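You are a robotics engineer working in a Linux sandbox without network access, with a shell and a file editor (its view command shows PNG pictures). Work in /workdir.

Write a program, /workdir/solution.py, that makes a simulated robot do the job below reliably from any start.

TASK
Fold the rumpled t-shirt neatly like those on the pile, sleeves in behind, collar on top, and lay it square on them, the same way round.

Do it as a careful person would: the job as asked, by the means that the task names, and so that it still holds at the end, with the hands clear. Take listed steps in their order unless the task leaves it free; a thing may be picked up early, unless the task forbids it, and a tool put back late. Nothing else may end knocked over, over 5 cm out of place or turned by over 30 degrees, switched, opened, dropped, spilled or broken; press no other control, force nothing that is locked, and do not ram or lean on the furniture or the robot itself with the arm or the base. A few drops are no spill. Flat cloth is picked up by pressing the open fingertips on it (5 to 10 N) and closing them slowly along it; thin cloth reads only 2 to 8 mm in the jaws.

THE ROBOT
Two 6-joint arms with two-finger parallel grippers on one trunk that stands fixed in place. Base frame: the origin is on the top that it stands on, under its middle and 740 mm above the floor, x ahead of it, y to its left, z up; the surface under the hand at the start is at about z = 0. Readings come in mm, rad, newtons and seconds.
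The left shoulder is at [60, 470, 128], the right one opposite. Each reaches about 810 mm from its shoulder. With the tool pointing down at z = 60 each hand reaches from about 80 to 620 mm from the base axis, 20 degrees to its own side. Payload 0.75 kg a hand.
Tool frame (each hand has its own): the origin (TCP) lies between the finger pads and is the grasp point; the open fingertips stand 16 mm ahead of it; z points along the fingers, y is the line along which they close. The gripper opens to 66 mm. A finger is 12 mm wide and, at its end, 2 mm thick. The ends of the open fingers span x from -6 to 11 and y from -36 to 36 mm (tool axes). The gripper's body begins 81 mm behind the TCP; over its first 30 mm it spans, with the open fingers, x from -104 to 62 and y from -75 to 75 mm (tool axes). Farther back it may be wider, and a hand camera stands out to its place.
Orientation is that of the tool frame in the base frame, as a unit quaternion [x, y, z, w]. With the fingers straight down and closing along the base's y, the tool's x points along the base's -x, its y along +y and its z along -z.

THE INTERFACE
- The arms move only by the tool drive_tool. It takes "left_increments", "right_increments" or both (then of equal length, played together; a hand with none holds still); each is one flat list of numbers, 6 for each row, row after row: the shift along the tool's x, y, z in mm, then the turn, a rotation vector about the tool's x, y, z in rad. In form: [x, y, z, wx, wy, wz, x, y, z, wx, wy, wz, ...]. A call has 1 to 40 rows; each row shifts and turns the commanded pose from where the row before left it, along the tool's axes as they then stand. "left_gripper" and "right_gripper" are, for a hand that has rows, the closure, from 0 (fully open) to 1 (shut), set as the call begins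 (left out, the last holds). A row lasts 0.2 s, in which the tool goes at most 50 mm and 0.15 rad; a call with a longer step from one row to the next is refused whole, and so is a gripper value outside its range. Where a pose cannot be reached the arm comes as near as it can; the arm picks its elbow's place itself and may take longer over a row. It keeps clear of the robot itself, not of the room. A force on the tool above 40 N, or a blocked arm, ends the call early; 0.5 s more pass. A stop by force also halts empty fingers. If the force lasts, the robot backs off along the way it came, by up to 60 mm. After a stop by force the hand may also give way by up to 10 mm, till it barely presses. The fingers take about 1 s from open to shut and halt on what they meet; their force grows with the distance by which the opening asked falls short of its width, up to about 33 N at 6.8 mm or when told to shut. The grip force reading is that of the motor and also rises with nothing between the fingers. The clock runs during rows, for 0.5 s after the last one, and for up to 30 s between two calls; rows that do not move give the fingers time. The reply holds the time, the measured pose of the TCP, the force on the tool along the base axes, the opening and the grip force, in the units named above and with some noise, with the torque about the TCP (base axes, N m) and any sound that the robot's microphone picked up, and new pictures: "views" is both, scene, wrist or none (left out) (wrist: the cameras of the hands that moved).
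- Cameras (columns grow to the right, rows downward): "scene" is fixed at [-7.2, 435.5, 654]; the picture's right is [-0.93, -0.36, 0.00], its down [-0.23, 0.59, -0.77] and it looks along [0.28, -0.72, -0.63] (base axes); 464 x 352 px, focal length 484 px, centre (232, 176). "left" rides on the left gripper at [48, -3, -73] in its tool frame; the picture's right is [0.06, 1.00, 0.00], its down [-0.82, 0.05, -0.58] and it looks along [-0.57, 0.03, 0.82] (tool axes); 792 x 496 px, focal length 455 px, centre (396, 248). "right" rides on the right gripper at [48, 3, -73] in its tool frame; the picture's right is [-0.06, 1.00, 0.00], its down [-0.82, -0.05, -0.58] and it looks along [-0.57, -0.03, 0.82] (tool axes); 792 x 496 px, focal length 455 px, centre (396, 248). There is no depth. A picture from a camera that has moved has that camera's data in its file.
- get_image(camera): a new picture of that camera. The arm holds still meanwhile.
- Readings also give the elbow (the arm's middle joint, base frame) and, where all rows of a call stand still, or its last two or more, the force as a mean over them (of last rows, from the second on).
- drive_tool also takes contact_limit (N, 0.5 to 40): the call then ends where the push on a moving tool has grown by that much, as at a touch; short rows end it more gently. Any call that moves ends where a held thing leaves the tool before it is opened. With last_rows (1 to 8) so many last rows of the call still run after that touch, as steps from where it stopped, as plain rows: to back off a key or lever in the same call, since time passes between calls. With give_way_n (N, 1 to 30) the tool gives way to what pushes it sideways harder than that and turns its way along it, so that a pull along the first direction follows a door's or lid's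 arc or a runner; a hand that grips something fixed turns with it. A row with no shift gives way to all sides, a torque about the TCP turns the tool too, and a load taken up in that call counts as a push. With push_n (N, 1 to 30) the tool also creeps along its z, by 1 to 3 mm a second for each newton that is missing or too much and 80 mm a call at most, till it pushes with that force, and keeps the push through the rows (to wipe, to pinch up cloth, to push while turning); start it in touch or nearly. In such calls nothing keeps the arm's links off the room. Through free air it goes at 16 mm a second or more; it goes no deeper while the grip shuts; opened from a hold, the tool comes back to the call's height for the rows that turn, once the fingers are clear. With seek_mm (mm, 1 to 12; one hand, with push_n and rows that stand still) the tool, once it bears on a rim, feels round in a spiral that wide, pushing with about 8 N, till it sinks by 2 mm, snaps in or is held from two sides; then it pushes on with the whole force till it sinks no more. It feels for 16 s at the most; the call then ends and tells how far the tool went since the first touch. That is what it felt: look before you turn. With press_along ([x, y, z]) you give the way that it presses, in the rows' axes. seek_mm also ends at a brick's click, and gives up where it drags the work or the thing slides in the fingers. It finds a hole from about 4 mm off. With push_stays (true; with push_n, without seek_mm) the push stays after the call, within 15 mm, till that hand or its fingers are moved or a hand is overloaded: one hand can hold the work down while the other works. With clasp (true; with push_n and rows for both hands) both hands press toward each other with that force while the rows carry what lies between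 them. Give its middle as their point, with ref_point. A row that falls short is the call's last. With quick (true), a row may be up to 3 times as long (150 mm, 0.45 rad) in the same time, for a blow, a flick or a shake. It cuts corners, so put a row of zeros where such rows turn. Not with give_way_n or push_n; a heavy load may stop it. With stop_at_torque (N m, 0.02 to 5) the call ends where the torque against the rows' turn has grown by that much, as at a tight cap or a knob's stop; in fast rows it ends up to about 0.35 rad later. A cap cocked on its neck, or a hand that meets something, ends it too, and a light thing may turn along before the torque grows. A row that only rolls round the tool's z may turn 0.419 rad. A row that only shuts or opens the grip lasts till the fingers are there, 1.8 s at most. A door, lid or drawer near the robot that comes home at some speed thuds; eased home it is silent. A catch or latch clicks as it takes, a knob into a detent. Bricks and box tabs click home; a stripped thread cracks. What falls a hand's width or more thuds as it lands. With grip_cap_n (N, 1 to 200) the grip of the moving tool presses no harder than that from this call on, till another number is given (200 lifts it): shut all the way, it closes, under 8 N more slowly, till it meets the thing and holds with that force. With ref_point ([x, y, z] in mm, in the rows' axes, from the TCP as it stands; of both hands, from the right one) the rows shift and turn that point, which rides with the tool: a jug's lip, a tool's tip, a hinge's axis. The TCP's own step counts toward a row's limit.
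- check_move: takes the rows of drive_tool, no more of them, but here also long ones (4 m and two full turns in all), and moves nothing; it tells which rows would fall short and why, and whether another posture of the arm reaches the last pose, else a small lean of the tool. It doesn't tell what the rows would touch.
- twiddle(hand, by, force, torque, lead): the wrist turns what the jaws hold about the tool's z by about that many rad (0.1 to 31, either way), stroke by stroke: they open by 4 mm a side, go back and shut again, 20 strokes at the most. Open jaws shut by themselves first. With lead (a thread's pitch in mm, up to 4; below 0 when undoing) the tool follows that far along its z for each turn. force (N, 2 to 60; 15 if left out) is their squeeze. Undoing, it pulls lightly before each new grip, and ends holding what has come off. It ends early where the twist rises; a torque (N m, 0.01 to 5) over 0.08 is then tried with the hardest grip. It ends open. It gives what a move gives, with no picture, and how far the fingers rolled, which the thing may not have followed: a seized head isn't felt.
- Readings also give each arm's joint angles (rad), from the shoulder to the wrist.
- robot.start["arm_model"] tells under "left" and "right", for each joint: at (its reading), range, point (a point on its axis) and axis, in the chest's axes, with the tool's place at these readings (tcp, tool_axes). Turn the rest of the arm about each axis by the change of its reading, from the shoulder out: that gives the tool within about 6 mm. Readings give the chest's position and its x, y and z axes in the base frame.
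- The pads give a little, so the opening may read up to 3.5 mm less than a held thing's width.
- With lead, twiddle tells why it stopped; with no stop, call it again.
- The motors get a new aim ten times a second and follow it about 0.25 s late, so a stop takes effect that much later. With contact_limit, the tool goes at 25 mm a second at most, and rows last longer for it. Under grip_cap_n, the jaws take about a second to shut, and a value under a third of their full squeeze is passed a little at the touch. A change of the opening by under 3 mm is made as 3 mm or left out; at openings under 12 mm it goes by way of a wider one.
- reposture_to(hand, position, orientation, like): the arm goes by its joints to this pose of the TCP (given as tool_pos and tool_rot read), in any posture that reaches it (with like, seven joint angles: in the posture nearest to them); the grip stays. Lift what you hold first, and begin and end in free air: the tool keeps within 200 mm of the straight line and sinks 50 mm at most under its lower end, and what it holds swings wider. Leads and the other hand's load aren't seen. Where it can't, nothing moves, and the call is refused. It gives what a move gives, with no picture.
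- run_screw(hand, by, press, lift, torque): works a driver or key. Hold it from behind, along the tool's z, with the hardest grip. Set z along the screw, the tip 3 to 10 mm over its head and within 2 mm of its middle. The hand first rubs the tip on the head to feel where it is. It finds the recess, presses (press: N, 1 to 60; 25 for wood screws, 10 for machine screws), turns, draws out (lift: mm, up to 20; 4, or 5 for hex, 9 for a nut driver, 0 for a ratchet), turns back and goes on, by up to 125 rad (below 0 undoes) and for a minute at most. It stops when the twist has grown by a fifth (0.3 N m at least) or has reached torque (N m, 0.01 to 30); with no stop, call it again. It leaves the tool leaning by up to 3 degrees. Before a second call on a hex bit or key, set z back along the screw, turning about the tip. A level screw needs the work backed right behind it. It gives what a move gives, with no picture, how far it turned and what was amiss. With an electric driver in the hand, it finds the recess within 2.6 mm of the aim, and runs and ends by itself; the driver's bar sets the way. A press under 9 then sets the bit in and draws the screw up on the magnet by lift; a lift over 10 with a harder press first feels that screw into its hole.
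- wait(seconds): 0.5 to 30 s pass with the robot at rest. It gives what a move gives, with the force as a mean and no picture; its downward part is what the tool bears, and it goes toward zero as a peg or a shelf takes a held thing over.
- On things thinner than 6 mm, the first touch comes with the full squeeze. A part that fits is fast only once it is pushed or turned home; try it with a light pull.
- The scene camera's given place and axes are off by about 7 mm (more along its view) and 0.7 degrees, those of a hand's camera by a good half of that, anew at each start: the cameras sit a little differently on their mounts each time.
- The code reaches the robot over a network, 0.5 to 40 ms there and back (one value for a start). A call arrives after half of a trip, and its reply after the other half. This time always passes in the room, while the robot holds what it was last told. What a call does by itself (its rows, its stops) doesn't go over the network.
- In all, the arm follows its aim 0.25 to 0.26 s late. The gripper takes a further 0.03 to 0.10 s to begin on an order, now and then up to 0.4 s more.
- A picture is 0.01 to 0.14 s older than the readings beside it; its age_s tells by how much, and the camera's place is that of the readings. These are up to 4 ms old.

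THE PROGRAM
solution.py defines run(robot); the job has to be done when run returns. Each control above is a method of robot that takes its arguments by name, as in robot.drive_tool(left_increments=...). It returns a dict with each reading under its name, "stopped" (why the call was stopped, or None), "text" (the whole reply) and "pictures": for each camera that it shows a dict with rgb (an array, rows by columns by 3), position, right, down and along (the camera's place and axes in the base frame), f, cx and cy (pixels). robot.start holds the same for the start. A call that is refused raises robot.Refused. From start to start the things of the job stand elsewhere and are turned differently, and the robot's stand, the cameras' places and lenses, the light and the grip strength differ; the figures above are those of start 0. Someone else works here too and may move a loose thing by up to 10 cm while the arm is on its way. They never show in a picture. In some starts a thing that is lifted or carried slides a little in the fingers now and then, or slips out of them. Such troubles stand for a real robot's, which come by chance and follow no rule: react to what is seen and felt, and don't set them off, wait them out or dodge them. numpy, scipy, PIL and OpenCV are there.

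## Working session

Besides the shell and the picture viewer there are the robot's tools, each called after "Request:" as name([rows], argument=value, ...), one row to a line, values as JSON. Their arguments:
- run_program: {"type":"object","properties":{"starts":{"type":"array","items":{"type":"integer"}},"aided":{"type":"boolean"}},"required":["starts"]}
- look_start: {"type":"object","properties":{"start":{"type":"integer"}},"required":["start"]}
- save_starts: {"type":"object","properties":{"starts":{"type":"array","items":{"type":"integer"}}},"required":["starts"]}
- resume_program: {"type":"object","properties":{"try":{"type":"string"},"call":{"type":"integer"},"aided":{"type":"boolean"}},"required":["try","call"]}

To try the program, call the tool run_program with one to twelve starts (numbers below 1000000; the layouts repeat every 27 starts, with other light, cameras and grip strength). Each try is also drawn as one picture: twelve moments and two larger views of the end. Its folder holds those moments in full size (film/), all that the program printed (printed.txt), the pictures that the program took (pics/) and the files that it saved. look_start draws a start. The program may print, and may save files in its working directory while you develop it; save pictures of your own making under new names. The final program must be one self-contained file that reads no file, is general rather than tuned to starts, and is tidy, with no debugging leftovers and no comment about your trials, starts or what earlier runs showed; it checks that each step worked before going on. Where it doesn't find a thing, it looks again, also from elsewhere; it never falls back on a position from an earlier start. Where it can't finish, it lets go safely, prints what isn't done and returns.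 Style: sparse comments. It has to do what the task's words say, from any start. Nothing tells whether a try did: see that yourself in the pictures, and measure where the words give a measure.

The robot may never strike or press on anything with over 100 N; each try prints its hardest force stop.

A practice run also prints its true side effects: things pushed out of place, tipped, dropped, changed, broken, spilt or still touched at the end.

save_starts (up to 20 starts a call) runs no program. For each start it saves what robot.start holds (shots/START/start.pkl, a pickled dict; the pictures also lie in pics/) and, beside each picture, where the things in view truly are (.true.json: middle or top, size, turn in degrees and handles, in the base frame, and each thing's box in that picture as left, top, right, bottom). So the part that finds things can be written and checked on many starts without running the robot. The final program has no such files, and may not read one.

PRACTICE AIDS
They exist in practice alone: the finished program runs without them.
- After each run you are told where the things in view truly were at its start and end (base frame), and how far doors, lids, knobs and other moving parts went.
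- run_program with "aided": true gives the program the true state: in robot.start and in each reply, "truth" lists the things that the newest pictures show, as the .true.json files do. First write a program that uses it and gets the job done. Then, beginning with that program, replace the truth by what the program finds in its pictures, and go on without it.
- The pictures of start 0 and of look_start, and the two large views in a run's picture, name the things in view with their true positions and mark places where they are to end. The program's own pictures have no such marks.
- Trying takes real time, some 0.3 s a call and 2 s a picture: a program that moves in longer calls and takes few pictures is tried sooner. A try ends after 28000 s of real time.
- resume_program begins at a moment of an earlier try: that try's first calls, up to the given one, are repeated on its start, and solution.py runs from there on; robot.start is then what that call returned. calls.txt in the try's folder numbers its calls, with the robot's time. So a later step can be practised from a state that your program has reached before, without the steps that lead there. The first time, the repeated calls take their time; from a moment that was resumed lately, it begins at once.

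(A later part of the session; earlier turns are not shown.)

```bash
cd /workdir; cat src/vision.py src/hands.py
```

```text
CELL = 2.0
ORIGIN = np.array([-40.0, -560.0])
SHAPE = (345, 610)
GRID = np.stack(np.meshgrid(*[ORIGIN[k] + CELL * np.arange(SHAPE[k]) for k in (0, 1)], indexing="ij"), -1)


def disc(radius):
    return cv2.getStructuringElement(cv2.MORPH_ELLIPSE, (2 * int(radius) + 1,) * 2)


def grown(mask, radius):
    change = cv2.dilate if radius > 0 else cv2.erode
    return change(mask.astype(np.uint8), disc(abs(radius))) > 0


def blobs(mask, least=1):
    """The connected parts of a mask, the largest first."""
    _, labels, stats, _ = cv2.connectedComponentsWithStats(mask.astype(np.uint8))
    areas = stats[1:, cv2.CC_STAT_AREA]
    return [labels == k + 1 for k in np.argsort(-areas) if areas[k] >= least]


def outline(mask):
    contour = max(cv2.findContours(mask.astype(np.uint8), cv2.RETR_EXTERNAL, cv2.CHAIN_APPROX_NONE)[0], key=len)
    return ORIGIN + CELL * contour[:, 0, ::-1]


def filled(points):
    mask = np.zeros(SHAPE, np.uint8)
    cells = (np.asarray(points) - ORIGIN) / CELL
    cv2.fillPoly(mask, [np.round(cells[:, ::-1] * 16).astype(np.int32)], 1, shift=4)
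    return mask > 0


def sample(field, points):
    cells = (np.asarray(points, float) - ORIGIN) / CELL
    return ndimage.map_coordinates(field.astype(np.float32), np.moveaxis(np.atleast_2d(cells), -1, 0),
                                   order=1, mode="nearest")


def depth_in(mask):
    """Distance from the mask's edge in mm, positive inside."""
    inside, outside = (cv2.distanceTransform(m.astype(np.uint8), cv2.DIST_L2, 5) for m in (mask, ~mask))
    return CELL * np.where(mask, inside - 0.5, 0.5 - outside)


class View:
    """A picture with its camera, its pixels sorted into table, cloth and print."""

    def __init__(self, picture, arm=None):
        self.rgb = np.ascontiguousarray(picture["rgb"])
        self.f, self.centre = picture["f"], np.array([picture["cx"], picture["cy"]], float)
        self.told = (np.array(picture["position"], float),
                     np.column_stack([picture["right"], picture["down"], picture["along"]]).astype(float))
        self.arm = arm
        if arm:
            p, R = arm.reading
            self.q = arm.joints(p, R)
            self.mount = (R.T @ (self.told[0] - p), R.T @ self.told[1])
        self.aim(arm.error if arm else np.zeros(6))
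        self.sort()

    def aim(self, error):
        shift, turn = error[-6:-3], Rot.from_rotvec(error[-3:]).as_matrix()
        if self.arm:
            p, R = self.arm.pose(self.q + error[:6])
            self.place, self.axes = p + R @ (self.mount[0] + shift), R @ turn @ self.mount[1]
        else:
            self.place, self.axes = self.told[0] + shift, turn @ self.told[1]

    def sort(self):
        r, g, b = np.moveaxis(np.log(cv2.GaussianBlur(self.rgb.astype(np.float32), (0, 0), 1.0) + 6), -1, 0)
        warm, green, light = r - b, g - (r + b) / 2, np.exp(np.maximum(np.maximum(r, g), b))
        free = ~self.arm.fingers if self.arm and self.arm.fingers is not None else np.ones(r.shape, bool)
        self.cloth = free & (warm > 0.55) & (r - g > 0.12) & (green > -0.08) & (light > 62)
        vivid = free & ((green > 0.3) & (warm < 0.2) | (green < -0.3) & (warm < 0.7)) & (light > 70)
        self.print = grown(grown(vivid, -2), 2)
        self.table = free & (warm < -0.12) & (light > 45) & ~self.print

    def pixels(self, points):
        d = (np.asarray(points, float) - self.place) @ self.axes
        return self.centre + self.f * d[..., :2] / np.maximum(d[..., 2:], 1e-3)

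    def ground(self, pixels, z=0.0):
        pixels = np.asarray(pixels, float)
        d = np.concatenate([(pixels - self.centre) / self.f, np.ones(pixels.shape[:-1] + (1,))], -1) @ self.axes.T
        return (self.place + d * ((z - self.place[2]) / d[..., 2:]))[..., :2]

    def plan(self, image, z=0.0):
        """The image as it would lie on the level z, on the grid."""
        lens = np.array([[self.f, 0, self.centre[0] - 0.5], [0, self.f, self.centre[1] - 0.5], [0, 0, 1]])
        cells = np.column_stack([[0, CELL, 0], [CELL, 0, 0], at(ORIGIN, z) - self.place])
        out = cv2.warpPerspective(image.astype(np.float32), lens @ self.axes.T @ cells, SHAPE[::-1],
                                  flags=cv2.INTER_LINEAR | cv2.WARP_INVERSE_MAP)
        return out > 0.5 if image.dtype == bool else out

    def specks(self):
        """Marks on the table: rows of x, y, pixel column, pixel row and colour."""
        bare = grown(grown(self.table, 5), -9) & ~grown(ndimage.binary_fill_holes(grown(self.cloth, 6)), 2)
        weight = self.plan(bare).astype(np.float32)
        blur = max(0.5, 0.3 * CELL * self.f / self.place[2])
        tone = np.log(self.plan(cv2.GaussianBlur(self.rgb, (0, 0), blur)) + 8) * weight[..., None]
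        fine, coarse = (cv2.GaussianBlur(tone, (0, 0), s) / (cv2.GaussianBlur(weight, (0, 0), s)[..., None] + 1e-4)
                        for s in (0.8, 3.0))
        detail = (fine - coarse) * weight[..., None]
        size = np.linalg.norm(detail, axis=2)
        grain = cv2.GaussianBlur(np.minimum(size, 0.06), (0, 0), 9) / (cv2.GaussianBlur(weight, (0, 0), 9) + 1e-4)
        peaks = (size == ndimage.maximum_filter(size, 5)) & (size > np.maximum(4 * grain, 0.04)) & grown(weight, -2)
        found = []
        for i, j in sorted(zip(*np.nonzero(peaks[3:-3, 3:-3])), key=lambda c: -size[c[0] + 3, c[1] + 3]):
            colour, peak = unit(detail[i + 3, j + 3]), size[i + 3, j + 3]
            spot = np.maximum(detail[i:i + 7, j:j + 7] @ colour / peak - 0.4, 0)
            if max(spot[[0, -1]].max(), spot[:, [0, -1]].max()) < 0.1:
                xy = ORIGIN + CELL * (np.array([i, j]) + ndimage.center_of_mass(spot))
                found.append([*xy, *self.pixels(at(xy, 0)), *colour])
        return np.array(found[:60]).reshape(-1, 7)


def same_specks(a, b):
    """Index pairs of the specks that a small shift and turn lay on each other."""
    za, zb = a[:, 0] + 1j * a[:, 1], b[:, 0] + 1j * b[:, 1]
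    i, j = np.nonzero((np.abs(za[:, None] - zb) < 95) & (a[:, 4:] @ b[:, 4:].T > 0.85))
    best = np.zeros(len(i), bool)
    for k in range(len(i)):
        da, db = za[i] - za[i[k]], zb[j] - zb[j[k]]
        turns = db[k:] / (da[k:] + 1e-9)
        turns = turns[(np.abs(da[k:]) > 30) & (np.abs(da[k:]) < 250) & (np.abs(turns - 1) < 0.2)]
        if len(turns):
            fits = np.abs(turns[:, None] * da - db) < 2.5 + 0.015 * np.abs(da)
            best = max(best, fits[np.argmax(fits.sum(1))], key=np.sum)
    i, j = i[best], j[best]
    return (i, j) if min(len(set(i)), len(set(j))) >= 6 else (i[:0], j[:0])


def calibrate(views, arms):
    """Finds the errors of the joints and cameras that make the views agree; returns the agreeing specks of each arm."""
    marks = [view.specks() for view in views]
    links = [(m, n, marks[m][i, 2:4], marks[n][j, 2:4]) for m in range(len(views)) for n in range(m)
             for i, j in [same_specks(marks[m], marks[n])] if len(i)]
    if not links:
        return [0] * len(arms)
    hand = np.r_[np.radians([1, 0.7, 0.7, 2.5, 2, 2]), [3.0] * 3, np.radians([0.35] * 3)]
    spread = np.r_[hand, hand, [5.0] * 3, np.radians([0.5] * 3)]
    part = {arms[0]: slice(0, 12), arms[1]: slice(12, 24), None: slice(24, 30)}

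    def gaps(x):
        for view in views:
            view.aim((x * spread)[part[view.arm]])
        return np.concatenate([views[m].ground(a) - views[n].ground(b) for m, n, a, b in links])

    def misfit(x, scale):
        gap = gaps(x)
        square = (gap ** 2).sum(1, keepdims=True) + 1e-9
        return np.r_[(gap * np.sqrt(np.log1p(square / scale ** 2) / square)).ravel(), x]

    x = np.zeros(30)
    for scale in (12.0, 4.0, 1.5):
        x = optimize.least_squares(misfit, x, args=(scale,), max_nfev=12).x
    agree = np.linalg.norm(gaps(x), axis=1) < 3
    for arm in arms:
        arm.correct((x * spread)[part[arm]])
    return [int((agree & np.concatenate([[arm in (views[m].arm, views[n].arm)] * len(a) for m, n, a, _ in links])).sum())
            for arm in arms]


def find_fingers(views):
    """The pixels of a hand's camera that its open fingers hide."""
    light = np.max([cv2.GaussianBlur(view.rgb[..., 2], (0, 0), 2) for view in views], axis=0)
    hidden = ~np.any([view.table & (view.rgb[..., 2] > 70) for view in views], axis=0) & (light < 110)
    hidden[:hidden.shape[0] // 6] = False
    return grown(grown(grown(hidden, -3), 18), -11)


def footprint(views, z=4.0, wall=1e3):
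    """Where all views that see the level z see cloth, and where none sees anything."""
    cloth = np.any([view.plan(view.cloth | view.print, z) for view in views], axis=0)
    table = np.any([view.plan(view.table, z) for view in views], axis=0)
    mask = grown(grown(cloth & ~table & (GRID[..., 0] < wall), 2), -2)
    return grown(grown(ndimage.binary_fill_holes(mask), -1), 1), ~cloth & ~table


def find_wall(views):
    """How far ahead the table ends."""
    table = np.any([view.plan(view.table) for view in views], axis=0)
    return float(np.percentile(np.where(table, GRID[..., 0], 0).max(0)[130:480], 40))


class Slab:
    """A flat rectangle: its middle, the heading of its collar end, its length, width and height."""

    def __init__(self, centre, yaw, length, width, top=0.0):
        self.centre, self.yaw, self.length, self.width, self.top = np.array(centre), yaw, length, width, top

    def place(self, along, across=0.0):
        return self.centre + along * ray(self.yaw) + across * ray(self.yaw + math.pi / 2)

    def local(self, points):
        return (np.asarray(points) - self.centre) @ rz(self.yaw)[:2, :2]

    def corners(self, margin=0.0):
        return np.array([self.place(a * (self.length / 2 + margin), b * (self.width / 2 + margin))
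                         for a, b in ((1, 1), (1, -1), (-1, -1), (-1, 1))])


def fit_slab(mask, seed, yaw):
    """The rectangle that the edges of the mask around the seed follow."""
    slab = Slab(seed, yaw, 120.0, 120.0)
    steps = np.arange(0.0, 220.0)

    def reach(starts, way):
        inside = sample(mask, np.array(starts)[:, None] + steps[:, None] * ray(slab.yaw + way)) > 0.5
        return np.argmin(inside, axis=1)

    for _ in range(4):
        along = np.linspace(-0.38, 0.3, 25) * slab.length
        left, right = (reach([slab.place(a) for a in along], way) for way in (math.pi / 2, -math.pi / 2))
        pairs = [(i, j) for i in range(25) for j in range(i + 8, 25)]
        slope = np.median([(edge[j] - edge[i]) / (along[j] - along[i]) for edge in (left, -right) for i, j in pairs])
        starts = [slab.place(0, c) for c in np.linspace(-0.35, 0.35, 25) * slab.width]
        ahead, behind = np.percentile(reach(starts, 0), 85), np.percentile(reach(starts, math.pi), 70)
        left, right = np.median(left - slope * along), np.median(right + slope * along)
        slab = Slab(slab.place((ahead - behind) / 2, (left - right) / 2), slab.yaw + math.atan(slope),
                    ahead + behind, left + right)
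    return slab


def find_pile(views, wall, near=None):
    """The top shirt of the pile, found by its print, whose parallax also gives its height."""
    def marks(z):
        seen = np.sum([view.plan(view.print, z) for view in views], axis=0) * (GRID[..., 0] < wall - 10)
        return seen if near is None else seen * (np.linalg.norm(GRID - near, axis=2) < 230)

    parts = blobs(grown(grown(marks(40.0) > 0, 14), -14), 600)
    if not parts:
        return None
    area = grown(parts[0], 12)
    levels = np.arange(10.0, 96.0, 3.0)
    top = float(levels[np.argmax([(marks(z)[area] ** 2).sum() / marks(z)[area].sum() for z in levels])])
    points = GRID[(marks(top) > 0) & area]
    seed, (a, b), angle = cv2.minAreaRect(points.astype(np.float32))
    yaw = math.radians(angle) + (math.pi / 2 if a > b else 0.0)
    mask = footprint(views, top, wall)[0] | filled(cv2.convexHull(points.astype(np.float32))[:, 0])
    slab = fit_slab(mask, seed, yaw)
    if slab.local(seed)[0] > 0:
        slab = fit_slab(mask, seed, yaw + math.pi)
    slab.yaw, slab.top = wrap(slab.yaw), top
    return slab


def tip_toward(mask, score, inset=18.0):
    """A grip point just inside the outline's best-scoring point, and the heading in which that tip points."""
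    edge = outline(mask)
    tip = edge[np.argmax(ndimage.gaussian_filter1d(score(edge), 2, mode="wrap"))]
    points = GRID[mask]
    way = unit(tip - points[np.linalg.norm(points - tip, axis=1) < 45].mean(0))
    return tip - inset * way, heading(way)


class Hands(Rig):
    """Looking, pinching and letting go."""

    def __init__(self, robot):
        super().__init__(robot)
        self.arms = (self.left, self.right)
        self.wall, self.pile = None, None
        self.held = {}

    def other(self, arm):
        return self.right if arm is self.left else self.left

    def travel(self, goals, **options):
        """Takes empty hands to poses in free air."""
        low = {arm: [arm.upright(at(arm.p, 130), arm.yaw())] for arm in goals if arm.p[2] < 90}
        if low:
            self.move(low)
        paths = {arm: arm.swing(*pose) for arm, pose in goals.items()}
        return self.move(paths, step=80, turn=0.25, quick=True, **options)

    def overhead(self, arm, xy, height=520.0, back=40.0):
        """A pose from which the hand's camera, rolled to the top, looks down on xy."""
        bearing = -arm.side * min(-arm.side * arm.bearing(xy), arm.SWING - 0.06)
        reach = np.linalg.norm(xy - arm.shoulder[:2])
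        for back in np.arange(back, 400.0, 20.0):
            lean = 0.6 + math.atan2(back - 40, height + 90)
            pose = (at(arm.shoulder[:2] + (reach - back) * ray(bearing), height),
                    tool_axes(bearing + 2.92 * arm.side, lean, bearing))
            if arm.reaches(*pose):
                return pose
        raise Trouble(f"the {arm.name} hand cannot look at {np.round(xy)}")

    def parked(self, arm):
        bearing = -0.1 * arm.side
        return at(arm.shoulder[:2] + 330 * ray(bearing), 400), tool_axes(bearing + 2.92 * arm.side, 0.6, bearing)

    def shoot(self, goals):
        self.travel(goals, rest=2, grip=0.0, views="wrist")
        return [View(self.last["pictures"][arm.name], arm) for arm in goals]

    def survey(self):
        """Looks over the table with both hands and sets the cameras right by the marks on it."""
        views = [View(self.robot.start["pictures"]["scene"])]
        self.travel({arm: self.parked(arm) for arm in self.arms})
        for left, right in (((400, 330, 500), (250, -30, 520)), ((330, 170, 520), (300, -230, 520)),
                            ((250, -20, 520), (420, -380, 480))):
            views += self.shoot({arm: self.overhead(arm, np.array(spot[:2]), spot[2])
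                                 for arm, spot in zip(self.arms, (left, right))})
        self.travel({arm: self.overhead(arm, np.array([380, 300 * arm.side]), 400) for arm in self.arms})
        for left, right in (((300, 260, 280), (330, -60, 200)), ((330, 80, 200), (300, -260, 280))):
            views += self.shoot({arm: arm.upright(spot) for arm, spot in zip(self.arms, (left, right))})
        for arm in self.arms:
            arm.fingers = find_fingers([view for view in views if view.arm is arm])
        for view in views:
            view.sort()
        calibrate(views, self.arms)
        self.wall = self.left.wall = self.right.wall = find_wall(views)
        self.pile = find_pile(views, self.wall)
        return views

    def look(self, xy):
        """Pictures of the place from both sides."""
        return self.shoot({arm: self.overhead(arm, np.asarray(xy) + [0, 60 * arm.side], 500, 140) for arm in self.arms})

    def shirt(self, views, z=4.0):
        """Where the shirt lies on the table."""
        cloth, table = np.zeros(SHAPE, bool), np.zeros(SHAPE, bool)
        corners = self.pile.corners(10)
        for view in views:
            shadow = view.ground(view.pixels([at(c, self.pile.top) for c in corners]), z)
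            hidden = filled(cv2.convexHull(np.vstack([shadow, corners]).astype(np.float32))[:, 0])
            cloth |= view.plan(view.cloth | view.print, z) & ~hidden
            table |= view.plan(view.table, z)
        mask = ndimage.binary_fill_holes(grown(grown(cloth & ~table & (GRID[..., 0] < self.wall - 8), 2), -2))
        parts = blobs(grown(grown(mask, -2), 2), 2000)
        return parts[0] if parts else None

    def pinch_pose(self, arm, xy, ridge, turn=0.0, level=0.0):
        """Both fingertips on the cloth, so that they raise a ridge along the given heading."""
        bearing = arm.bearing(xy)
        yaws = [bearing + wrap(ridge + k * math.pi - bearing) for k in (0, 1)]
        yaws.sort(key=lambda yaw: max(abs(yaw - bearing), abs(yaw + turn - bearing)))
        for slant in np.arange(0.0, 0.9, 0.1):
            for lean in sorted(np.arange(-0.8, 0.81, 0.05), key=abs):
                R = tilt(slant, bearing) @ tool_axes(yaws[0], lean, ridge)
                p = at(xy, level) - TIP * R[:, 2]
                if all(arm.reaches(p - back * R[:, 2], R, 0.1) for back in (0, 80)):
                    return p, R
        raise Trouble(f"the {arm.name} hand cannot reach {np.round(xy)}")

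    def pinch(self, poses, opening=36.0, force=6.0, clear=12.0):
        self.travel({arm: (p - 80 * R[:, 2], R) for arm, (p, R) in poses.items()}, grip=1 - opening / 66)
        self.move({arm: [(p - clear * R[:, 2], R)] for arm, (p, R) in poses.items()}, step=35)
        self.hold(list(poses), 5, push_n=force)
        self.hold(list(poses), 2, push_n=force, grip=1.0)
        for arm in poses:
            self.held[arm] = arm.yaw()
        return all(arm.width > 1.2 for arm in poses)

    def carry(self, ways, step=45.0, **options):
        """ways: for each arm a list of (point, turn since the pinch, lean, heading of the lean)."""
        paths = {}
        for arm, way in ways.items():
            z = arm.R[:, 2]
            marks = [np.r_[arm.p, arm.yaw(), math.acos(np.clip(-z[2], -1, 1)) * unit(z[:2])]]
            for point, turn, lean, toward in way:
                bearing = arm.bearing(point)
                yaw = np.clip(self.held[arm] + turn, bearing - 2.75, bearing + 2.75)
                marks.append(np.r_[point, yaw, lean * ray(toward)])
            fine = [a + (b - a) * k / 3 for a, b in zip(marks, marks[1:]) for k in range(1, 4)]
            paths[arm] = [arm.nearest(m[:3], tool_axes(m[3], np.linalg.norm(m[4:]), heading(m[4:]))) for m in fine]
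        return self.move(paths, step=step, turn=0.14, **options)

    def release(self, arms, opening=26.0):
        self.hold(arms, 1, grip=1 - opening / 66)
        self.move({arm: [arm.nearest(arm.p - 30 * arm.R[:, 2], arm.R),
                         arm.nearest(arm.p + 100 * unit(UP - arm.R[:, 2]), arm.R)] for arm in arms})
        for arm in arms:
            self.held.pop(arm, None)
```

```bash
cd /workdir; cat src/shape.py src/debug.py exp/e5.py
```

```text
# Half of a flat t-shirt as (across, along from the hem): hem, armpit, cuff's corners, shoulder, collar's corner.
HALF = np.array([(155, 0), (160, 250), (195, 240), (235, 318), (135, 378), (57, 425)], float)
PATTERN = np.vstack([[(0, 0)], HALF, [(0, 410)], HALF[::-1] * (-1, 1)])
HEM, ARMPIT, UNDERARM, CUFF, SHOULDER, COLLAR, NECK = range(1, 8)


def normal(v):
    """The vector turned a quarter to the right."""
    return np.array([v[1], -v[0]])


def along_edges(corners, count):
    shares = (np.arange(count) / count)[None, :, None]
    return (corners[:, None] * (1 - shares) + np.roll(corners, -1, 0)[:, None] * shares).reshape(-1, 2)


def distance_to(points, corners):
    edges = np.roll(corners, -1, 0) - corners
    d = points[:, None] - corners
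    share = np.clip((d * edges).sum(2) / ((edges ** 2).sum(1) + 1e-9), 0, 1)
    return np.linalg.norm(d - share[..., None] * edges, axis=2).min(1)


class Shirt:
    """The pattern laid on an outline, first as it is, then bent to follow it."""

    def __init__(self, mask):
        depth, edge, middle = depth_in(mask), outline(mask)[::5], GRID[mask].mean(0)
        self.mask = mask
        self.cover = mask.sum() * CELL ** 2 / cv2.contourArea(PATTERN.astype(np.float32))

        def placed(pose):
            return pose[:2] + (PATTERN - (0, 205)) @ rz(math.pi / 2 - pose[2])[:2, :2]

        def gaps(corners):
            return np.r_[sample(depth, along_edges(corners, 6)), distance_to(edge, corners)]

        starts = sorted(([*middle, a] for a in np.arange(0, 6.28, 0.2)),
                        key=lambda pose: np.abs(gaps(placed(np.array(pose)))).mean())
        rigid = min((optimize.least_squares(lambda pose: gaps(placed(pose)), start, loss="soft_l1", f_scale=5,
                                            x_scale=(1, 1, 0.005), max_nfev=15) for start in starts[:3]),
                    key=lambda fit: fit.cost)
        self.ideal = placed(rigid.x)

        def bent(x):
            shift = x.reshape(-1, 2)
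            return np.r_[gaps(self.ideal + shift), 0.1 * x, 0.3 * (shift - np.roll(shift, 1, 0)).ravel()]

        x = optimize.least_squares(bent, np.zeros(PATTERN.size), loss="soft_l1", f_scale=5, max_nfev=15).x
        self.corners = self.ideal + x.reshape(-1, 2)
        self.misfit = float(np.sqrt((gaps(self.corners) ** 2).mean()))
        self.strain = np.linalg.norm(x.reshape(-1, 2), axis=1)
        self.hem = (self.corners[HEM] + self.corners[-HEM]) / 2
        self.top = (self.corners[COLLAR] + self.corners[-COLLAR]) / 2
        self.axis = unit(self.top - self.hem)
        self.length = float(np.linalg.norm(self.top - self.hem))

    def width(self, k):
        return float(np.linalg.norm(self.corners[k] - self.corners[-k]))


def find_sides(mask):
    """Side seams in the outline, the best first: hem corner, cuff's corner, heading of the seam, outward way."""
    edge = outline(mask)
    hull = np.sort(cv2.convexHull(edge.astype(np.float32), returnPoints=False).ravel())
    found = []
    for first, last in zip(hull, np.r_[hull[1:], hull[0] + len(edge)]):
        for start, end, way in ((first, last, 1), (last, first, -1)):
            run = edge[np.arange(start - 60 * way, end + 90 * way, way) % len(edge)]
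            bay = run[60:-89]
            if len(bay) < 40:
                continue
            chord = unit(bay[-1] - bay[0])
            depth = np.abs((bay - bay[0]) @ normal(chord))
            notch = int(np.argmax(depth))
            seam = unit(bay[notch] - bay[0])
            out = normal(seam) * np.sign(normal(seam) @ chord)
            before = run[:60 + notch // 2]
            hem = before[np.argmax(before @ (0.8 * out - seam))]
            after = run[60 + notch:]
            cuff = after[np.argmax(after @ (out + 0.35 * seam))]
            length, sleeve = np.linalg.norm(bay[notch] - hem), cuff - bay[notch]
            crooked = np.abs((bay[:notch + 1] - hem) @ normal(unit(bay[notch] - hem))).max()
            error = np.array([(length - 250) / 45, (sleeve @ out - 70) / 35, (sleeve @ seam - 60) / 45, crooked / 25])
            if depth[notch] > 10 and np.abs(error).max() < 1:
                found.append((np.linalg.norm(error), hem, cuff, unit(bay[notch] - hem), out))
    return [side[1:] for side in sorted(found, key=lambda side: side[0])]


import time as _time, pickle as _pickle
class Logged:
    def __init__(self, robot):
        self.r = robot; self.start = robot.start; self.Refused = robot.Refused; self.n = 0; self.verbose = True; self.truth = robot.start.get('truth')
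    def __getattr__(self, name):
        f = getattr(self.r, name)
        def g(**kw):
            t = _time.time()
            r = f(**kw); self.n += 1
            if r.get('truth'): self.truth = r['truth']
            extra = {k: v for k, v in r.items() if 'reach' in k or 'sound' in k or 'heard' in k}
            if name == 'drive_tool' and (self.verbose or r['stopped'] or extra):
                s = ''
                for h in ('left', 'right'):
                    if h + '_increments' in kw:
                        n = len(kw[h + '_increments']) // 6
                        s += f" {h[0].upper()}{np.round(r[h + '_tool_pos']).astype(int).tolist()} w{r[h + '_gripper_width']} Fz{r[h + '_force'][2]}"
                print(f"#{self.n} t{r['t']} ({_time.time() - t:.0f}s) n{n}{s}", r['stopped'] or '', extra or '')
            return r
        return g
    def shirt(self, show=True):
        t = [t for t in self.truth or [] if t['name'].endswith('t-shirt') and 'folded' not in t['name']]
        if not t: return None
        t = t[0]
        if show: print('   truth', [[int(v) for v in c] for c in t['own_corners']], 'neck', t['neck'], 'open', t['lies_open'], 'top', t['top_z'], {k: v for k, v in t.items() if k not in ('name', 'centre', 'corners', 'top_z', 'own_corners', 'lies_open', 'neck', 'box')} or '')
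        return t


_later = []
def dump(*a, **kw):
    _later.append((a, kw))
def _dump(k0, name, views, mask=None, pts=(), polys=(), z=4.0):
    acc = np.zeros(SHAPE + (3,), np.float32); w = np.zeros(SHAPE, np.float32)
    for v in views:
        ok = np.ones(v.rgb.shape[:2], bool) if not v.arm or v.arm.fingers is None else ~v.arm.fingers
        k = v.plan(ok, z) * (0.02 + 0.98 * v.plan(v.cloth | v.table | v.print, z)) * (1 if v.arm else 0.05)
        k = k / (1 + (np.linalg.norm(GRID - v.place[:2], axis=2) / 150) ** 4)
        acc += v.plan(v.rgb, z) * k[..., None]; w += k
    im = np.ascontiguousarray((acc / (w[..., None] + 1e-9))[..., ::-1].astype(np.uint8))
    c = lambda p: tuple(int(round(x)) for x in ((np.asarray(p)[:2] - ORIGIN) / CELL)[::-1])
    if mask is not None: im[grown(mask, 1) & ~mask] = (0, 255, 0)
    for poly in polys: cv2.polylines(im, [np.array([c(p) for p in poly])], True, (255, 255, 255), 1)
    for p in pts: cv2.circle(im, c(p), 2, (255, 0, 0), -1)
    for x in range(0, 700, 100):
        for y in range(-500, 700, 100): cv2.circle(im, c((x, y)), 1, (255, 255, 255) if x and y else (0, 255, 255), -1)
    cv2.imwrite(f'd{k0:02d}_{name}.png', im[::-1, ::-1])
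    if mask is not None: cv2.imwrite(f'm{k0:02d}_{name}.png', mask.astype(np.uint8) * 255)
def flush():
    for k, (a, kw) in enumerate(_later): _dump(k, *a, **kw)
def layout(robot):
    key = {0: [336, 113, 230, 314, -164, 268], 1: [272, 318, 353, 395, -470, 204], 2: [323, 266, 279, 352, -46, 228], 3: [375, 335, 231, 289, -20, 229], 4: [329, 259, 230, 288, -38, 274], 5: [342, 96, 229, 265, -119, 285], 6: [287, 427, 261, 396, -469, 204], 7: [327, 385, 293, 396, -470, 204], 8: [362, 331, 232, 290, -16, 228], 9: [333, 122, 229, 310, -171, 230], 10: [305, 327, 298, 289, -21, 229], 11: [343, 87, 229, 315, -161, 230], 12: [382, 284, 231, 350, -54, 228], 13: [300, 292, 323, 351, -46, 228], 14: [262, 327, 349, 396, -469, 205], 15: [360, 381, 302, 396, -470, 204], 16: [272, 228, 309, 290, -16, 228], 17: [396, 383, 282, 288, -26, 229], 18: [291, 301, 339, 290, -9, 228], 19: [292, 443, 312, 396, -470, 204], 20: [345, 83, 229, 313, -166, 230], 21: [290, 302, 334, 350, -58, 228], 22: [296, 340, 308, 396, -470, 205], 23: [299, 293, 314, 287, -46, 273], 24: [337, 315, 282, 290, -5, 228], 25: [321, 373, 337, 396, -470, 205], 26: [340, 100, 229, 323, -145, 230]}
    p = np.r_[robot.start['left_tool_pos'], robot.start['right_tool_pos']]
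    return min(key, key=lambda k: np.linalg.norm(p - key[k]))
def run(robot):
    robot = Logged(robot); robot.verbose = False
    try: main(robot)
    finally: flush()

H = math.pi / 2
def W(x, y, z, turn=0.0, lean=0.0, to=0.0): return (np.array([x, y, z], float), turn, lean, to)
def main(robot):
    V = layout(robot); print('layout', V)
    g = Hands(robot); L, R = g.arms
    views = g.survey(); m = g.shirt(views); c = GRID[m].mean(0)
    xy, way = tip_toward(m, lambda e: (e - c) @ ray(-0.7), 20)
    dump('heap', views, m, [xy], [g.pile.corners()]); print('t', g.last['t'], 'wall', g.wall)
    g.travel({R: g.overhead(R, np.array([350, -330]), 480)})
    t = wrap(H - way)
    print('pinch', g.pinch({L: g.pinch_pose(L, xy, way, t)}), L.width, g.last['t'])
    g.carry({L: [W(*xy, 200), W(350, 100, 580, t / 3), W(330, 30, 500, t / 2), W(360, 270, 250, t), W(380, 480, 50, t)]})
    views = g.shoot({R: g.overhead(R, np.array([330, 180]))}); robot.shirt()
    m = g.shirt(views)
    xy, way = tip_toward(m, lambda e: np.linalg.norm(e - L.pos[:2], axis=1))
    d = np.linalg.norm(xy - L.pos[:2]); print('length', d)
    dump('laid', views, m, [xy, L.pos])
    tr = wrap(-H - way)
    print('pinch', g.pinch({R: g.pinch_pose(R, xy, way, tr)}), R.width, g.last['t'])
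    d += 25
    def pair(x, y, z, a):
        u = ray(H + a) * d / 2
        return W(x + u[0], y + u[1], z, t + a), W(x - u[0], y - u[1], z, tr + a)
    ps = [pair(*s) for s in ((320, 200, 200, -0.2), (270, 150, 400, -0.25), (240, 160, 310, -0.3), (360, 190, 170, -0.15), (470, 210, 28, 0))]
    g.carry({L: [p[0] for p in ps], R: [p[1] for p in ps]})
    ends = L.pos[:2].copy(), R.pos[:2].copy()
    g.release([L, R])
    views = g.look((350, 190)); robot.shirt()
    m = g.shirt(views); u = unit(ends[1] - ends[0]); n = np.array([u[1], -u[0]])
    cuff, cway = tip_toward(m, lambda e: (e - ends[0]) @ (n + 0.3 * u))
    hem, hway = tip_toward(m, lambda e: (e - ends[0]) @ (u - 0.4 * n))
    dump('diag', views, m, [cuff, hem])
    d = np.linalg.norm(cuff - hem); axis = heading(cuff - hem) - math.asin(63 / d); t = wrap(H - axis); print('side', d, axis)
    ridge = (lambda w: axis) if V % 2 else (lambda w: w)
    print('pinch', g.pinch({L: g.pinch_pose(L, cuff, ridge(cway), t), R: g.pinch_pose(R, hem, ridge(hway), t)}), L.width, R.width, g.last['t'])
    xc = 340; yh = 25; span = math.sqrt(d * d - 63 ** 2) + 5
    far = min(g.wall - 50, xc + 235)
    lift = (63, 25)[V // 2 % 2]; span_l = math.sqrt(d * d - lift ** 2) + 5
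    ways = {L: [W(*cuff, 150), W(380, yh + span_l - 20, 490, t), W(far, yh + span_l, 440, t), W(xc, yh + span, 206, t), W(xc - 143, yh + span, 75, t), W(xc - 206, yh + span, 24, t)],
            R: [W(*hem, 130), W(420, yh - 20, 490 - lift, t), W(far - 70, yh, 440 - lift, t), W(xc, yh, 146, t), W(xc - 135, yh, 26, t), W(xc - 143, yh, 22, t)]}
    g.carry({a: w[:3] for a, w in ways.items()}, views='scene'); robot.shirt()
    g.carry({a: w[3:] for a, w in ways.items()}, views='scene'); print(L.width, R.width)
    g.release([L, R])
    views = g.look((340, 190)); robot.shirt(); m = g.shirt(views)
    hems = [tip_toward(m, lambda e: e @ np.array([s, -1.0]), 0)[0] for s in (-1, 1)]
    cuffs = [tip_toward(m, lambda e: e @ np.array([s, 0.2]), 0)[0] for s in (-1, 1)]
    o = np.mean(hems, 0); a = unit(np.mean(cuffs, 0) - o); b = np.array([a[1], -a[0]]); length = ((outline(m) - o) @ a).max()
    dump('flat', views, m, hems + cuffs); print('flat', np.linalg.norm(hems[0] - hems[1]), [((c - o) @ b, (c - o) @ a) for c in cuffs], length, g.last['t'])
    f = 100.0
    for k, s in enumerate((-1, 1)):
        spots = {L: cuffs[k] - 14 * s * b - 20 * a, R: hems[k] - 13 * s * b + 22 * a}
        print('pinch', g.pinch({arm: g.pinch_pose(arm, xy, heading(a)) for arm, xy in spots.items()}), L.width, R.width, g.last['t'])
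        ways = {}
        for arm, xy in spots.items():
            l = s * (xy - o) @ b - f
            ways[arm] = [W(*(xy - s * b * l * (1 - math.cos(p))), 18 + (8 + 6 * k * (arm is L)) * p / math.pi + 0.7 * l * math.sin(p), 0, 0.6 * p / math.pi, heading(s * b)) for p in np.linspace(0, math.pi, 5)[1:]]
        g.carry(ways, step=30, views='scene')
        g.release([L, R])
        views = g.look((340, 190)); robot.shirt(); m = g.shirt(views, 8.0)
        dump(f'side{k}', views, m, list(spots.values()), z=8.0)
    e = outline(m); o = o + a * np.percentile((e - o) @ a, 5); length = ((e - o) @ a).max()
    part = length - 229; print('strip', length, g.last['t'])
    across = V % 3 == 0
    xy = o + (20 if across else 13) * a
    print('pinch', g.pinch({L: g.pinch_pose(L, xy, heading(a if across else b))}, opening=66 if across else 36), L.width, g.last['t'])
    l = part - (xy - o) @ a - 8
    g.carry({L: [W(*(xy + a * l * (1 - math.cos(p))), 18 + 20 * p / math.pi + 0.7 * l * math.sin(p), 0, 0.6 * p / math.pi, heading(-a)) for p in np.linspace(0, math.pi, 5)[1:]]}, step=30, views='scene')
    g.release([L])
    views = g.look((340, 230)); robot.shirt(); m = g.shirt(views, 14.0)
    e = outline(m); lat = (e - o) @ b; lon = (e - o) @ a
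    spine = o + b * (np.percentile(lat, 10) + np.percentile(lat, 90)) / 2 + a * np.percentile(lon, 8); length = lon.max() - np.percentile(lon, 8)
    dump('packet', views, m, [spine], z=14.0); print('packet', length, np.percentile(lat, 90) - np.percentile(lat, 10), g.last['t'])
    g.travel({L: g.parked(L)})
    t = wrap(g.pile.yaw - heading(a)); t += math.pi
    Rm = tool_axes(heading(a) - H, 0.6, heading(a)); xy = spine + 18 * a
    pose = R.nearest(at(xy, 20) - TIP * Rm[:, 2], Rm)
    print('pinch', g.pinch({R: pose}, opening=62), R.width, R.pos, g.last['t'])
    P = g.pile; back = P.yaw + math.pi
    g.carry({R: [W(*(xy + 30 * a), 100, 0, 0.4, heading(a)), W(*(xy + 60 * a), 270, 0, 0.2, heading(a)), W(350, 0, 330, t / 2), W(*P.place(130), 320, t)]}, views='scene'); robot.shirt()
    g.carry({R: [W(*P.place(110), P.top + 225, t), W(*P.place(0), P.top + 120, t), W(*P.place(-95), P.top + 45, t)]}, step=30, views='scene'); print(R.width)
    g.release([R], 45)
    views = g.shoot({R: g.overhead(R, P.centre + [40, 40], 480), L: g.parked(L)})[:1]; robot.shirt()
    dump('done', views, None, [], [P.corners()], z=55.0); print('t', g.last['t'])
```

```bash
cd /workdir; cat tools/sheet2.py tools/show.py tools/t_shape.py tools/dry.py tools/fake.py; ls runs/011_start4 runs/011_start4/pics | head -80; cat runs/011_start4/printed.txt
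```

```text
"""sheet2.py RUN pattern[,pattern] starts|all [x0 x1 y0 y1 scale ncols]: cropped plan dumps"""
import sys,re; sys.path.insert(0,'/workdir/tools')
from vw import *
runs=sorted(glob.glob(f'/workdir/runs/{sys.argv[1]}_*'),key=lambda r:int(r.split('start')[-1]))
if sys.argv[3]!='all': runs=[r for r in runs if r.split('start')[-1] in sys.argv[3].split(',')]
x0,x1,y0,y1,sc,n=[float(v) for v in sys.argv[4:10]] if len(sys.argv)>4 else (70,640,-80,490,1.1,6)
ims=[]
for r in runs:
  for pat in sys.argv[2].split(','):
    sl=slice(None)
    if '@' in pat: pat,s=pat.split('@'); sl=slice(*[int(x) if x else None for x in s.split(':')])
    for f in sorted(glob.glob(f'{r}/d*{pat}*.png'))[sl]:
        im=cv2.imread(f); k=im.shape[0]/345
        im=im[int((648-x1)/2*k):int((648-x0)/2*k),int((658-y1)/2*k):int((658-y0)/2*k)]
        ims.append(lab(cv2.resize(im,None,fx=sc/k,fy=sc/k,interpolation=cv2.INTER_CUBIC if sc>k else cv2.INTER_AREA),r.split('start')[-1]+' '+os.path.basename(f)[1:-4]))
cv2.imwrite('/workdir/view/a.png',tile(ims,int(n))); print(len(ims))
import sys,re; sys.path.insert(0,'/workdir/tools')
from vw import *
runs=sorted(glob.glob(f'/workdir/runs/{sys.argv[1]}*'),key=lambda r:[int(x) for x in re.findall(r'\d+',r)]); n=int(sys.argv[2]); w=int(sys.argv[3])
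fs=[]
for run in runs:
  for pat in sys.argv[4:]:
    sl=slice(None)
    if '@' in pat:
        pat,s=pat.split('@'); sl=slice(*[int(x) if x else None for x in s.split(':')])
    fs+=sorted(glob.glob(f'{run}/{pat}' if '.' in pat else f'{run}/pics/{pat}.png'))[sl]
ims=[]
for f in fs:
    im=cv2.imread(f); ims.append(lab(cv2.resize(im,(w,im.shape[0]*w//im.shape[1]),interpolation=cv2.INTER_AREA if w<im.shape[1] else cv2.INTER_CUBIC),re.search(r'start(\d+)',f).group(1)+' '+os.path.basename(f)[:-4]))
cv2.imwrite('/workdir/view/a.png',tile(ims,n)); print(len(ims))
import sys,glob,time; sys.path.insert(0,'/workdir/tools')
from vw import *
ns={}; exec(''.join(open(f'/workdir/src/{f}.py').read() for f in ('motion','vision','shape')),ns); globals().update(ns)
c=lambda p: tuple(int(round(x)) for x in ((np.asarray(p)[:2]-ORIGIN)/CELL)[::-1])
ims=[]
for f in sorted(sum([glob.glob(f'/workdir/runs/{p}') for p in sys.argv[1:]],[])):
    m=cv2.imread(f,0)>0; im=np.dstack([m*90]*3).astype(np.uint8)
    t=time.time(); s=Shirt(m); dt=time.time()-t
    cv2.polylines(im,[np.array([c(p) for p in s.corners])],True,(0,255,0),1)
    for k,(hem,cuff,seam,out) in enumerate(find_sides(m)):
        cv2.line(im,c(hem),c(cuff),(0,0,255) if k==0 else (255,100,0),1); cv2.circle(im,c(hem),4,(0,255,255),-1)
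    im=np.ascontiguousarray(im[::-1,::-1][0:310,70:380])
    cv2.putText(im,f'c{s.cover:.2f} m{s.misfit:.1f} s{s.strain.max():.0f} L{s.length:.0f} w{s.width(HEM):.0f} {s.width(ARMPIT):.0f}',(3,300),0,.45,(255,255,255))
    ims.append(lab(im,f.split('start')[-1][:-4]))
cv2.imwrite('/workdir/view/a.png',tile(ims,6)); print(len(ims),dt)
import sys; sys.path.insert(0,'/workdir/tools')
import numpy as np, cv2
from fake import Fake
ns={}; exec(open('/workdir/solution.py').read(),ns)
fill=ns['filled']; Slab=ns['Slab']
def poly(p): return fill(np.array(p,float))
half=[(158,0),(158,243),(192,243),(224,312),(120,355),(60,370),(0,355)]
flat=[(340+x,5+y) for x,y in half]+[(340-x,5+y) for x,y in half[::-1]]
cut=lambda lo,hi,y0=-99:[(np.clip(x,lo,hi),max(y,y0)) for x,y in flat]
masks=[poly([(320,-160),(320,60),(130,30),(140,-80)]),poly([(390,500),(420,160),(310,60),(260,180)]),poly([(480,430),(500,-5),(289,115),(272,85),(196,92),(258,320)]),poly(flat),poly(cut(245,999)),poly(cut(245,435)),poly(cut(245,435,145))]
H=ns['Hands']
P=[float(v) for v in sys.argv[2:6]] or [122,-178,.12,640]
def survey(s): s.wall=s.left.wall=s.right.wall=P[3]; s.pile=Slab(P[:2],P[2],229,189,42); return []
H.survey=survey; H.shirt=lambda s,v,z=4: masks.pop(0)
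ns['dump']=lambda *a,**k:None
f=Fake(ns,int(sys.argv[1])); f.quiet=len(sys.argv)>2; ns['run'](f); print('bad',f.bad,'t',f.t)
"""Kinematic stand-in for the robot: checks row limits and joint ranges; pictures are canned."""
import pickle,sys,numpy as np
from scipy.spatial.transform import Rotation as Rot
class Fake:
    class Refused(Exception): pass
    def __init__(s,ns,start=7):
        s.start=pickle.load(open(f'/workdir/shots/{start}/start.pkl','rb')); s.ns=ns
        s.arms={h:ns['Arm'](h,s.start) for h in('left','right')}; s.t=0; s.w={'left':66,'right':66}; s.quiet=False; s.bad=0
    def drive_tool(s,**kw):
        k=3 if kw.get('quick') else 1; r=dict(s.start); r['pictures']={}
        for h,a in s.arms.items():
            rows=np.array(kw.get(h+'_increments',[])).reshape(-1,6)
            if len(rows):
                n=len(rows); assert n<=40
                assert np.linalg.norm(rows[:,:3],axis=1).max()<=50*k and np.linalg.norm(rows[:,3:],axis=1).max()<=.15*k,(h,rows)
            if h+'_gripper' in kw: s.w[h]=max(5,66*(1-kw[h+'_gripper']))
            for row in rows:
                q0=a.joints(a.p,a.R)
                a.p=a.p+a.R@row[:3]; a.R=a.R@Rot.from_rotvec(row[3:]).as_matrix()
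                q=a.joints(a.p,a.R)
                if not a.reaches(a.p,a.R,0.0) or np.abs(q-q0).max()>.5 or a.p[2]<5:
                    s.bad+=1; print('BAD',h,a.p.round(),q.round(2),(q-q0).round(2))
            r[h+'_tool_pos']=a.p.tolist(); r[h+'_tool_rot']=Rot.from_matrix(a.R).as_quat().tolist(); r[h+'_gripper_width']=s.w[h]
            p=dict(s.start['pictures'][h]); r['pictures'][h]=p
        s.t+=n*.2+.5; r['t']=round(s.t,1); r['stopped']=None
        if not s.quiet: print(r['t'],n,*[(h[0],a.p.round().tolist(),round(np.degrees(np.arccos(-a.R[2,2])))) for h,a in s.arms.items()],'gap',round(np.linalg.norm(s.arms['left'].p-s.arms['right'].p)))
        return r
runs/011_start4:
calls.txt
d00_heap.png
d01_laid.png
d02_diag.png
d03_flat.png
film
film.png
m00_heap.png
m01_laid.png
m02_diag.png
m03_flat.png
pics
printed.txt
solution.py

runs/011_start4/pics:
000_left.json
000_left.png
000_right.json
000_right.png
000_scene.json
000_scene.png
002_left.json
002_left.png
002_right.json
002_right.png
003_left.json
003_left.png
003_right.json
003_right.png
005_left.json
005_left.png
005_right.json
005_right.png
007_left.json
007_left.png
007_right.json
007_right.png
009_left.json
009_left.png
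009_right.json
009_right.png
019_right.json
019_right.png
031_left.json
031_left.png
031_right.json
031_right.png
039_scene.json
039_scene.png
040_scene.json
040_scene.png
043_left.json
043_left.png
043_right.json
043_right.png
layout 4
t 14.4 wall 638.0
pinch True 4.7 25.3
   truth [[405, 212, 10], [276, 82, 2], [282, 103, 1], [386, 453, 21]] neck [313.0, 286.0, 10.0] open 0.36 top 53.0 
length 389.03316155635054
pinch True 5.5 46.3
   truth [[353, 156, 2], [459, -20, 2], [211, 81, 1], [472, 386, 1]] neck [310.0, 283.0, 2.0] open 0.56 top 44.0 
side 256.05765374682625 2.5721689472261766
pinch True 3.8 2.2 70.2
   truth [[479, 59, 116], [498, 26, 343], [585, 264, 418], [617, 226, 2]] neck [579.0, 311.0, 200.0] open 0.19 top 437.0 
3.5 2.0
   truth [[383, -22, 2], [173, 15, 16], [136, 275, 4], [544, 220, 1]] neck [382.0, 345.0, 2.0] open 0.8 top 36.0 
flat 267.46962444359923 [(np.float64(-232.78731707855945), np.float64(243.36611310403367)), (np.float64(232.78731707855943), np.float64(239.8646806167288))] 373.9041516969355 83.8
Traceback (most recent call last):
  File "solution.py", line 663, in run
    try: main(robot)
         ~~~~^^^^^^^
  File "solution.py", line 717, in main
    print('pinch', g.pinch({arm: g.pinch_pose(arm, xy, heading(a)) for arm, xy in spots.items()}), L.width, R.width, g.last['t'])
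                                 ~~~~~~~~~~~~^^^^^^^^^^^^^^^^^^^^^
  File "solution.py", line 575, in pinch_pose
    raise Trouble(f"the {arm.name} hand cannot reach {np.round(xy)}")
<run_path>.Trouble: the right hand cannot reach [189.  31.]
```

View /workdir/start0/pics/000_scene.png

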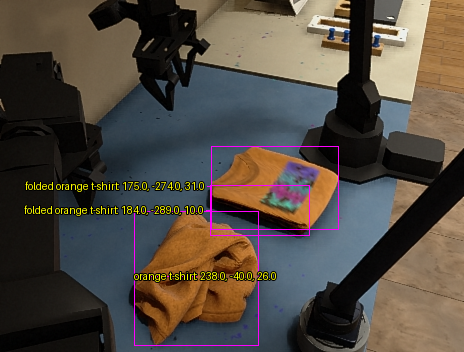

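```bash
cd /workdir; python3 tools/sheet2.py 011 diag,flat,side1 all 70 640 -80 490 1.0 6; cp view/a.png view/b.png; for s in 0 3 5 7 8 9 10 11 12 14; do echo "== $s"; grep -v truth runs/011_start$s/printed.txt | cut -c1-160 | grep -v '^ ' | tail -12; done
```

```text
33
== 0
pinch True 6.4 4.2 66.7
3.5 3.8
flat 276.5863337187866 [(np.float64(-236.54111328340068), np.float64(299.20779021718084)), (np.float64(236.5411132834007), np.float64(331.8452978823843))] 375.7
pinch True 2.9 5.4 92.5
pinch False 0.0 2.9 112.0
strip 379.39977557359407 123.0
pinch True 7.0 135.2
packet 210.37266515848728 286.2884334249459 144.7
#63 t152.2 (18s) n2 R[378, 194, 69] w4.5 Fz-1.3 stopped in row 1 (right hand): the force on the tool passed its limit at 40 N (the readings are from after the s
pinch True 4.5 [377.59513151 188.08771547  60.41423567] 152.2
Traceback (most recent call last):
<run_path>.Trouble: the right hand cannot reach [377. 242. 270.]
== 3
pinch False 0.0 0.0 92.1
#38 t92.8 (2s) n11 L[291, 88, 208] w0.0 Fz0.7 R[228, 40, 208] w0.0 Fz9.7  {'left hand out of reach, approached as far as the arm can': 'row 1 (row 1: the arm wo
#42 t102.0 (3s) n16 L[533, 114, 155] w36.0 Fz3.1 R[508, 6, 118] w36.0 Fz0.1  {'left hand out of reach, approached as far as the arm can': 'row 15 (row 15: the a
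#43 t102.7 (1s) n5 L[534, 114, 151] w36.0 Fz1.6 R[510, 7, 111] w36.0 Fz2.9  {'left hand out of reach, approached as far as the arm can': 'row 1 (row 1: the arm 
pinch False 0.0 0.0 105.5
#46 t106.5 (2s) n12 L[552, 114, 131] w0.0 Fz16.0 R[508, 6, 89] w0.0 Fz-8.5  {'right hand out of reach, approached as far as the arm can': 'row 1 (row 1: the arm
strip 200.13397242104588 113.1
pinch True 5.8 121.6
packet 217.1607820030419 322.18033801097954 129.5
pinch True 1.8 [ 357.59286465 -123.35185009   20.17345244] 138.8
1.5
t 151.8
== 5
pinch True 4.2 2.3 70.4
3.8 2.3
flat 262.03053257206494 [(np.float64(-220.144923395698), np.float64(285.75026282245364)), (np.float64(220.144923395698), np.float64(286.67265775288257))] 373.83
pinch True 4.6 3.0 94.0
pinch False 0.0 1.9 113.4
strip 380.4802221775019 125.0
pinch True 3.4 131.4
packet 245.19716970614692 281.3150805319747 139.3
#62 t150.7 (48s) n2 R[380, 169, 23] w3.4 Fz6.2  {'right hand out of reach, approached as far as the arm can': 'row 2 (row 2: joint 2 at its end (1 is at the sho
pinch True 3.4 [375.46333482 172.34795676  19.2632597 ] 150.7
3.4
t 165.9
== 7
pinch True 7.8 4.6 67.8
3.2 4.3
flat 249.57563983690395 [(np.float64(-227.59545894208858), np.float64(297.04596793920484)), (np.float64(227.59545894208858), np.float64(292.43855263788174))] 42
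pinch True 3.8 6.9 99.7
pinch True 1.7 2.2 118.2
strip 426.96965096488 127.3
pinch False 0.0 133.7
packet 414.9192582030042 206.30906453818494 142.6
pinch False 0.0 [313.01135972  32.04937475  15.61305605] 153.9
#62 t155.5 (9s) n21 R[313, 58, 142] w0.0 Fz2.7 stopped in row 4 (right hand): the held thing left the tool; the commanded pose is now the measured one 
0.0
t 167.2
== 8
side 256.45971709776836 2.4605023550089067
pinch True 1.3 2.7 66.3
1.3 2.5
flat 288.5619517538652 [(np.float64(-218.34753824369642), np.float64(246.39267956438295)), (np.float64(218.34753824369642), np.float64(300.3686943456599))] 368.
pinch True 1.7 3.4 88.3
pinch False 0.0 2.3 108.5
strip 358.22574407427584 119.2
pinch True 1.9 126.3
packet 335.57981370898085 277.1797848780245 133.9
pinch True 2.1 [376.13813424  38.64280337  16.20294625] 143.3
2.1
t 156.8
== 9
pinch True 4.6 2.6 64.5
4.0 2.3
flat 270.36271932350434 [(np.float64(-229.0226736180266), np.float64(291.39426035673694)), (np.float64(229.02267361802663), np.float64(238.91131193154087))] 381
pinch True 2.3 2.6 88.2
pinch False 0.0 2.3 107.8
strip 393.3935657130748 119.6
pinch True 4.3 128.9
packet 213.13749262011584 287.1551949622327 138.3
#63 t150.0 (55s) n2 R[384, 207, 29] w5.9 Fz1.5  {'right hand out of reach, approached as far as the arm can': 'row 2 (row 2: joint 2 at its end (1 is at the sho
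pinch True 5.9 [385.20763889 208.20624127  25.56460396] 150.0
Traceback (most recent call last):
<run_path>.Trouble: the right hand cannot reach [384. 255. 213.]
== 10
side 285.591798154995 2.538616001523079
pinch True 1.6 3.1 63.9
1.6 3.1
flat 260.1230478062257 [(np.float64(-236.02670806017906), np.float64(290.22645138283633)), (np.float64(236.02670806017906), np.float64(204.6836414623167))] 377.
pinch False 0.0 4.7 89.6
pinch False 0.0 3.9 108.4
strip 420.4278777258643 120.3
pinch True 2.0 127.7
packet 330.2851212030996 378.2198074076551 136.6
pinch False 1.2 [339.96602724  97.75778283  17.37864364] 146.4
1.2
t 161.4
== 11
side 270.0619307663627 2.495580045130868
pinch True 3.0 3.0 68.5
2.6 2.6
flat 241.00622398602076 [(np.float64(-233.81333456870775), np.float64(287.8269003721865)), (np.float64(233.81333456870772), np.float64(312.4297114198016))] 422.
pinch True 2.6 4.6 92.2
pinch True 1.3 5.6 119.1
strip 422.709213052245 131.1
pinch True 2.0 140.6
packet 321.8636766419328 201.84700613008116 149.5
pinch True 2.6 [327.66891144 125.78669207  14.56460582] 160.2
2.6
t 175.2
== 12
layout 12
t 14.5 wall 640.0
pinch True 5.2 29.7
length 412.74567157667656
pinch False 0.0 47.5
side 170.9196126561516 2.504603735173211
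Traceback (most recent call last):
<run_path>.Trouble: the right hand cannot reach [396. 260.]
== 14
side 260.049368700435 2.5342483319220013
pinch True 2.8 3.6 65.7
2.8 3.2
flat 274.02919552485645 [(np.float64(-245.23335962662404), np.float64(239.8449485109869)), (np.float64(245.233359626624), np.float64(271.2519111937054))] 376.57
pinch False 0.0 3.6 88.7
pinch False 0.0 5.6 111.7
strip 404.4728432090978 122.8
pinch True 2.0 130.0
packet 335.7563184777736 386.35338145902824 138.9
pinch True 4.0 [359.72678259  81.3877384   16.25845415] 150.2
3.2
t 162.8
```

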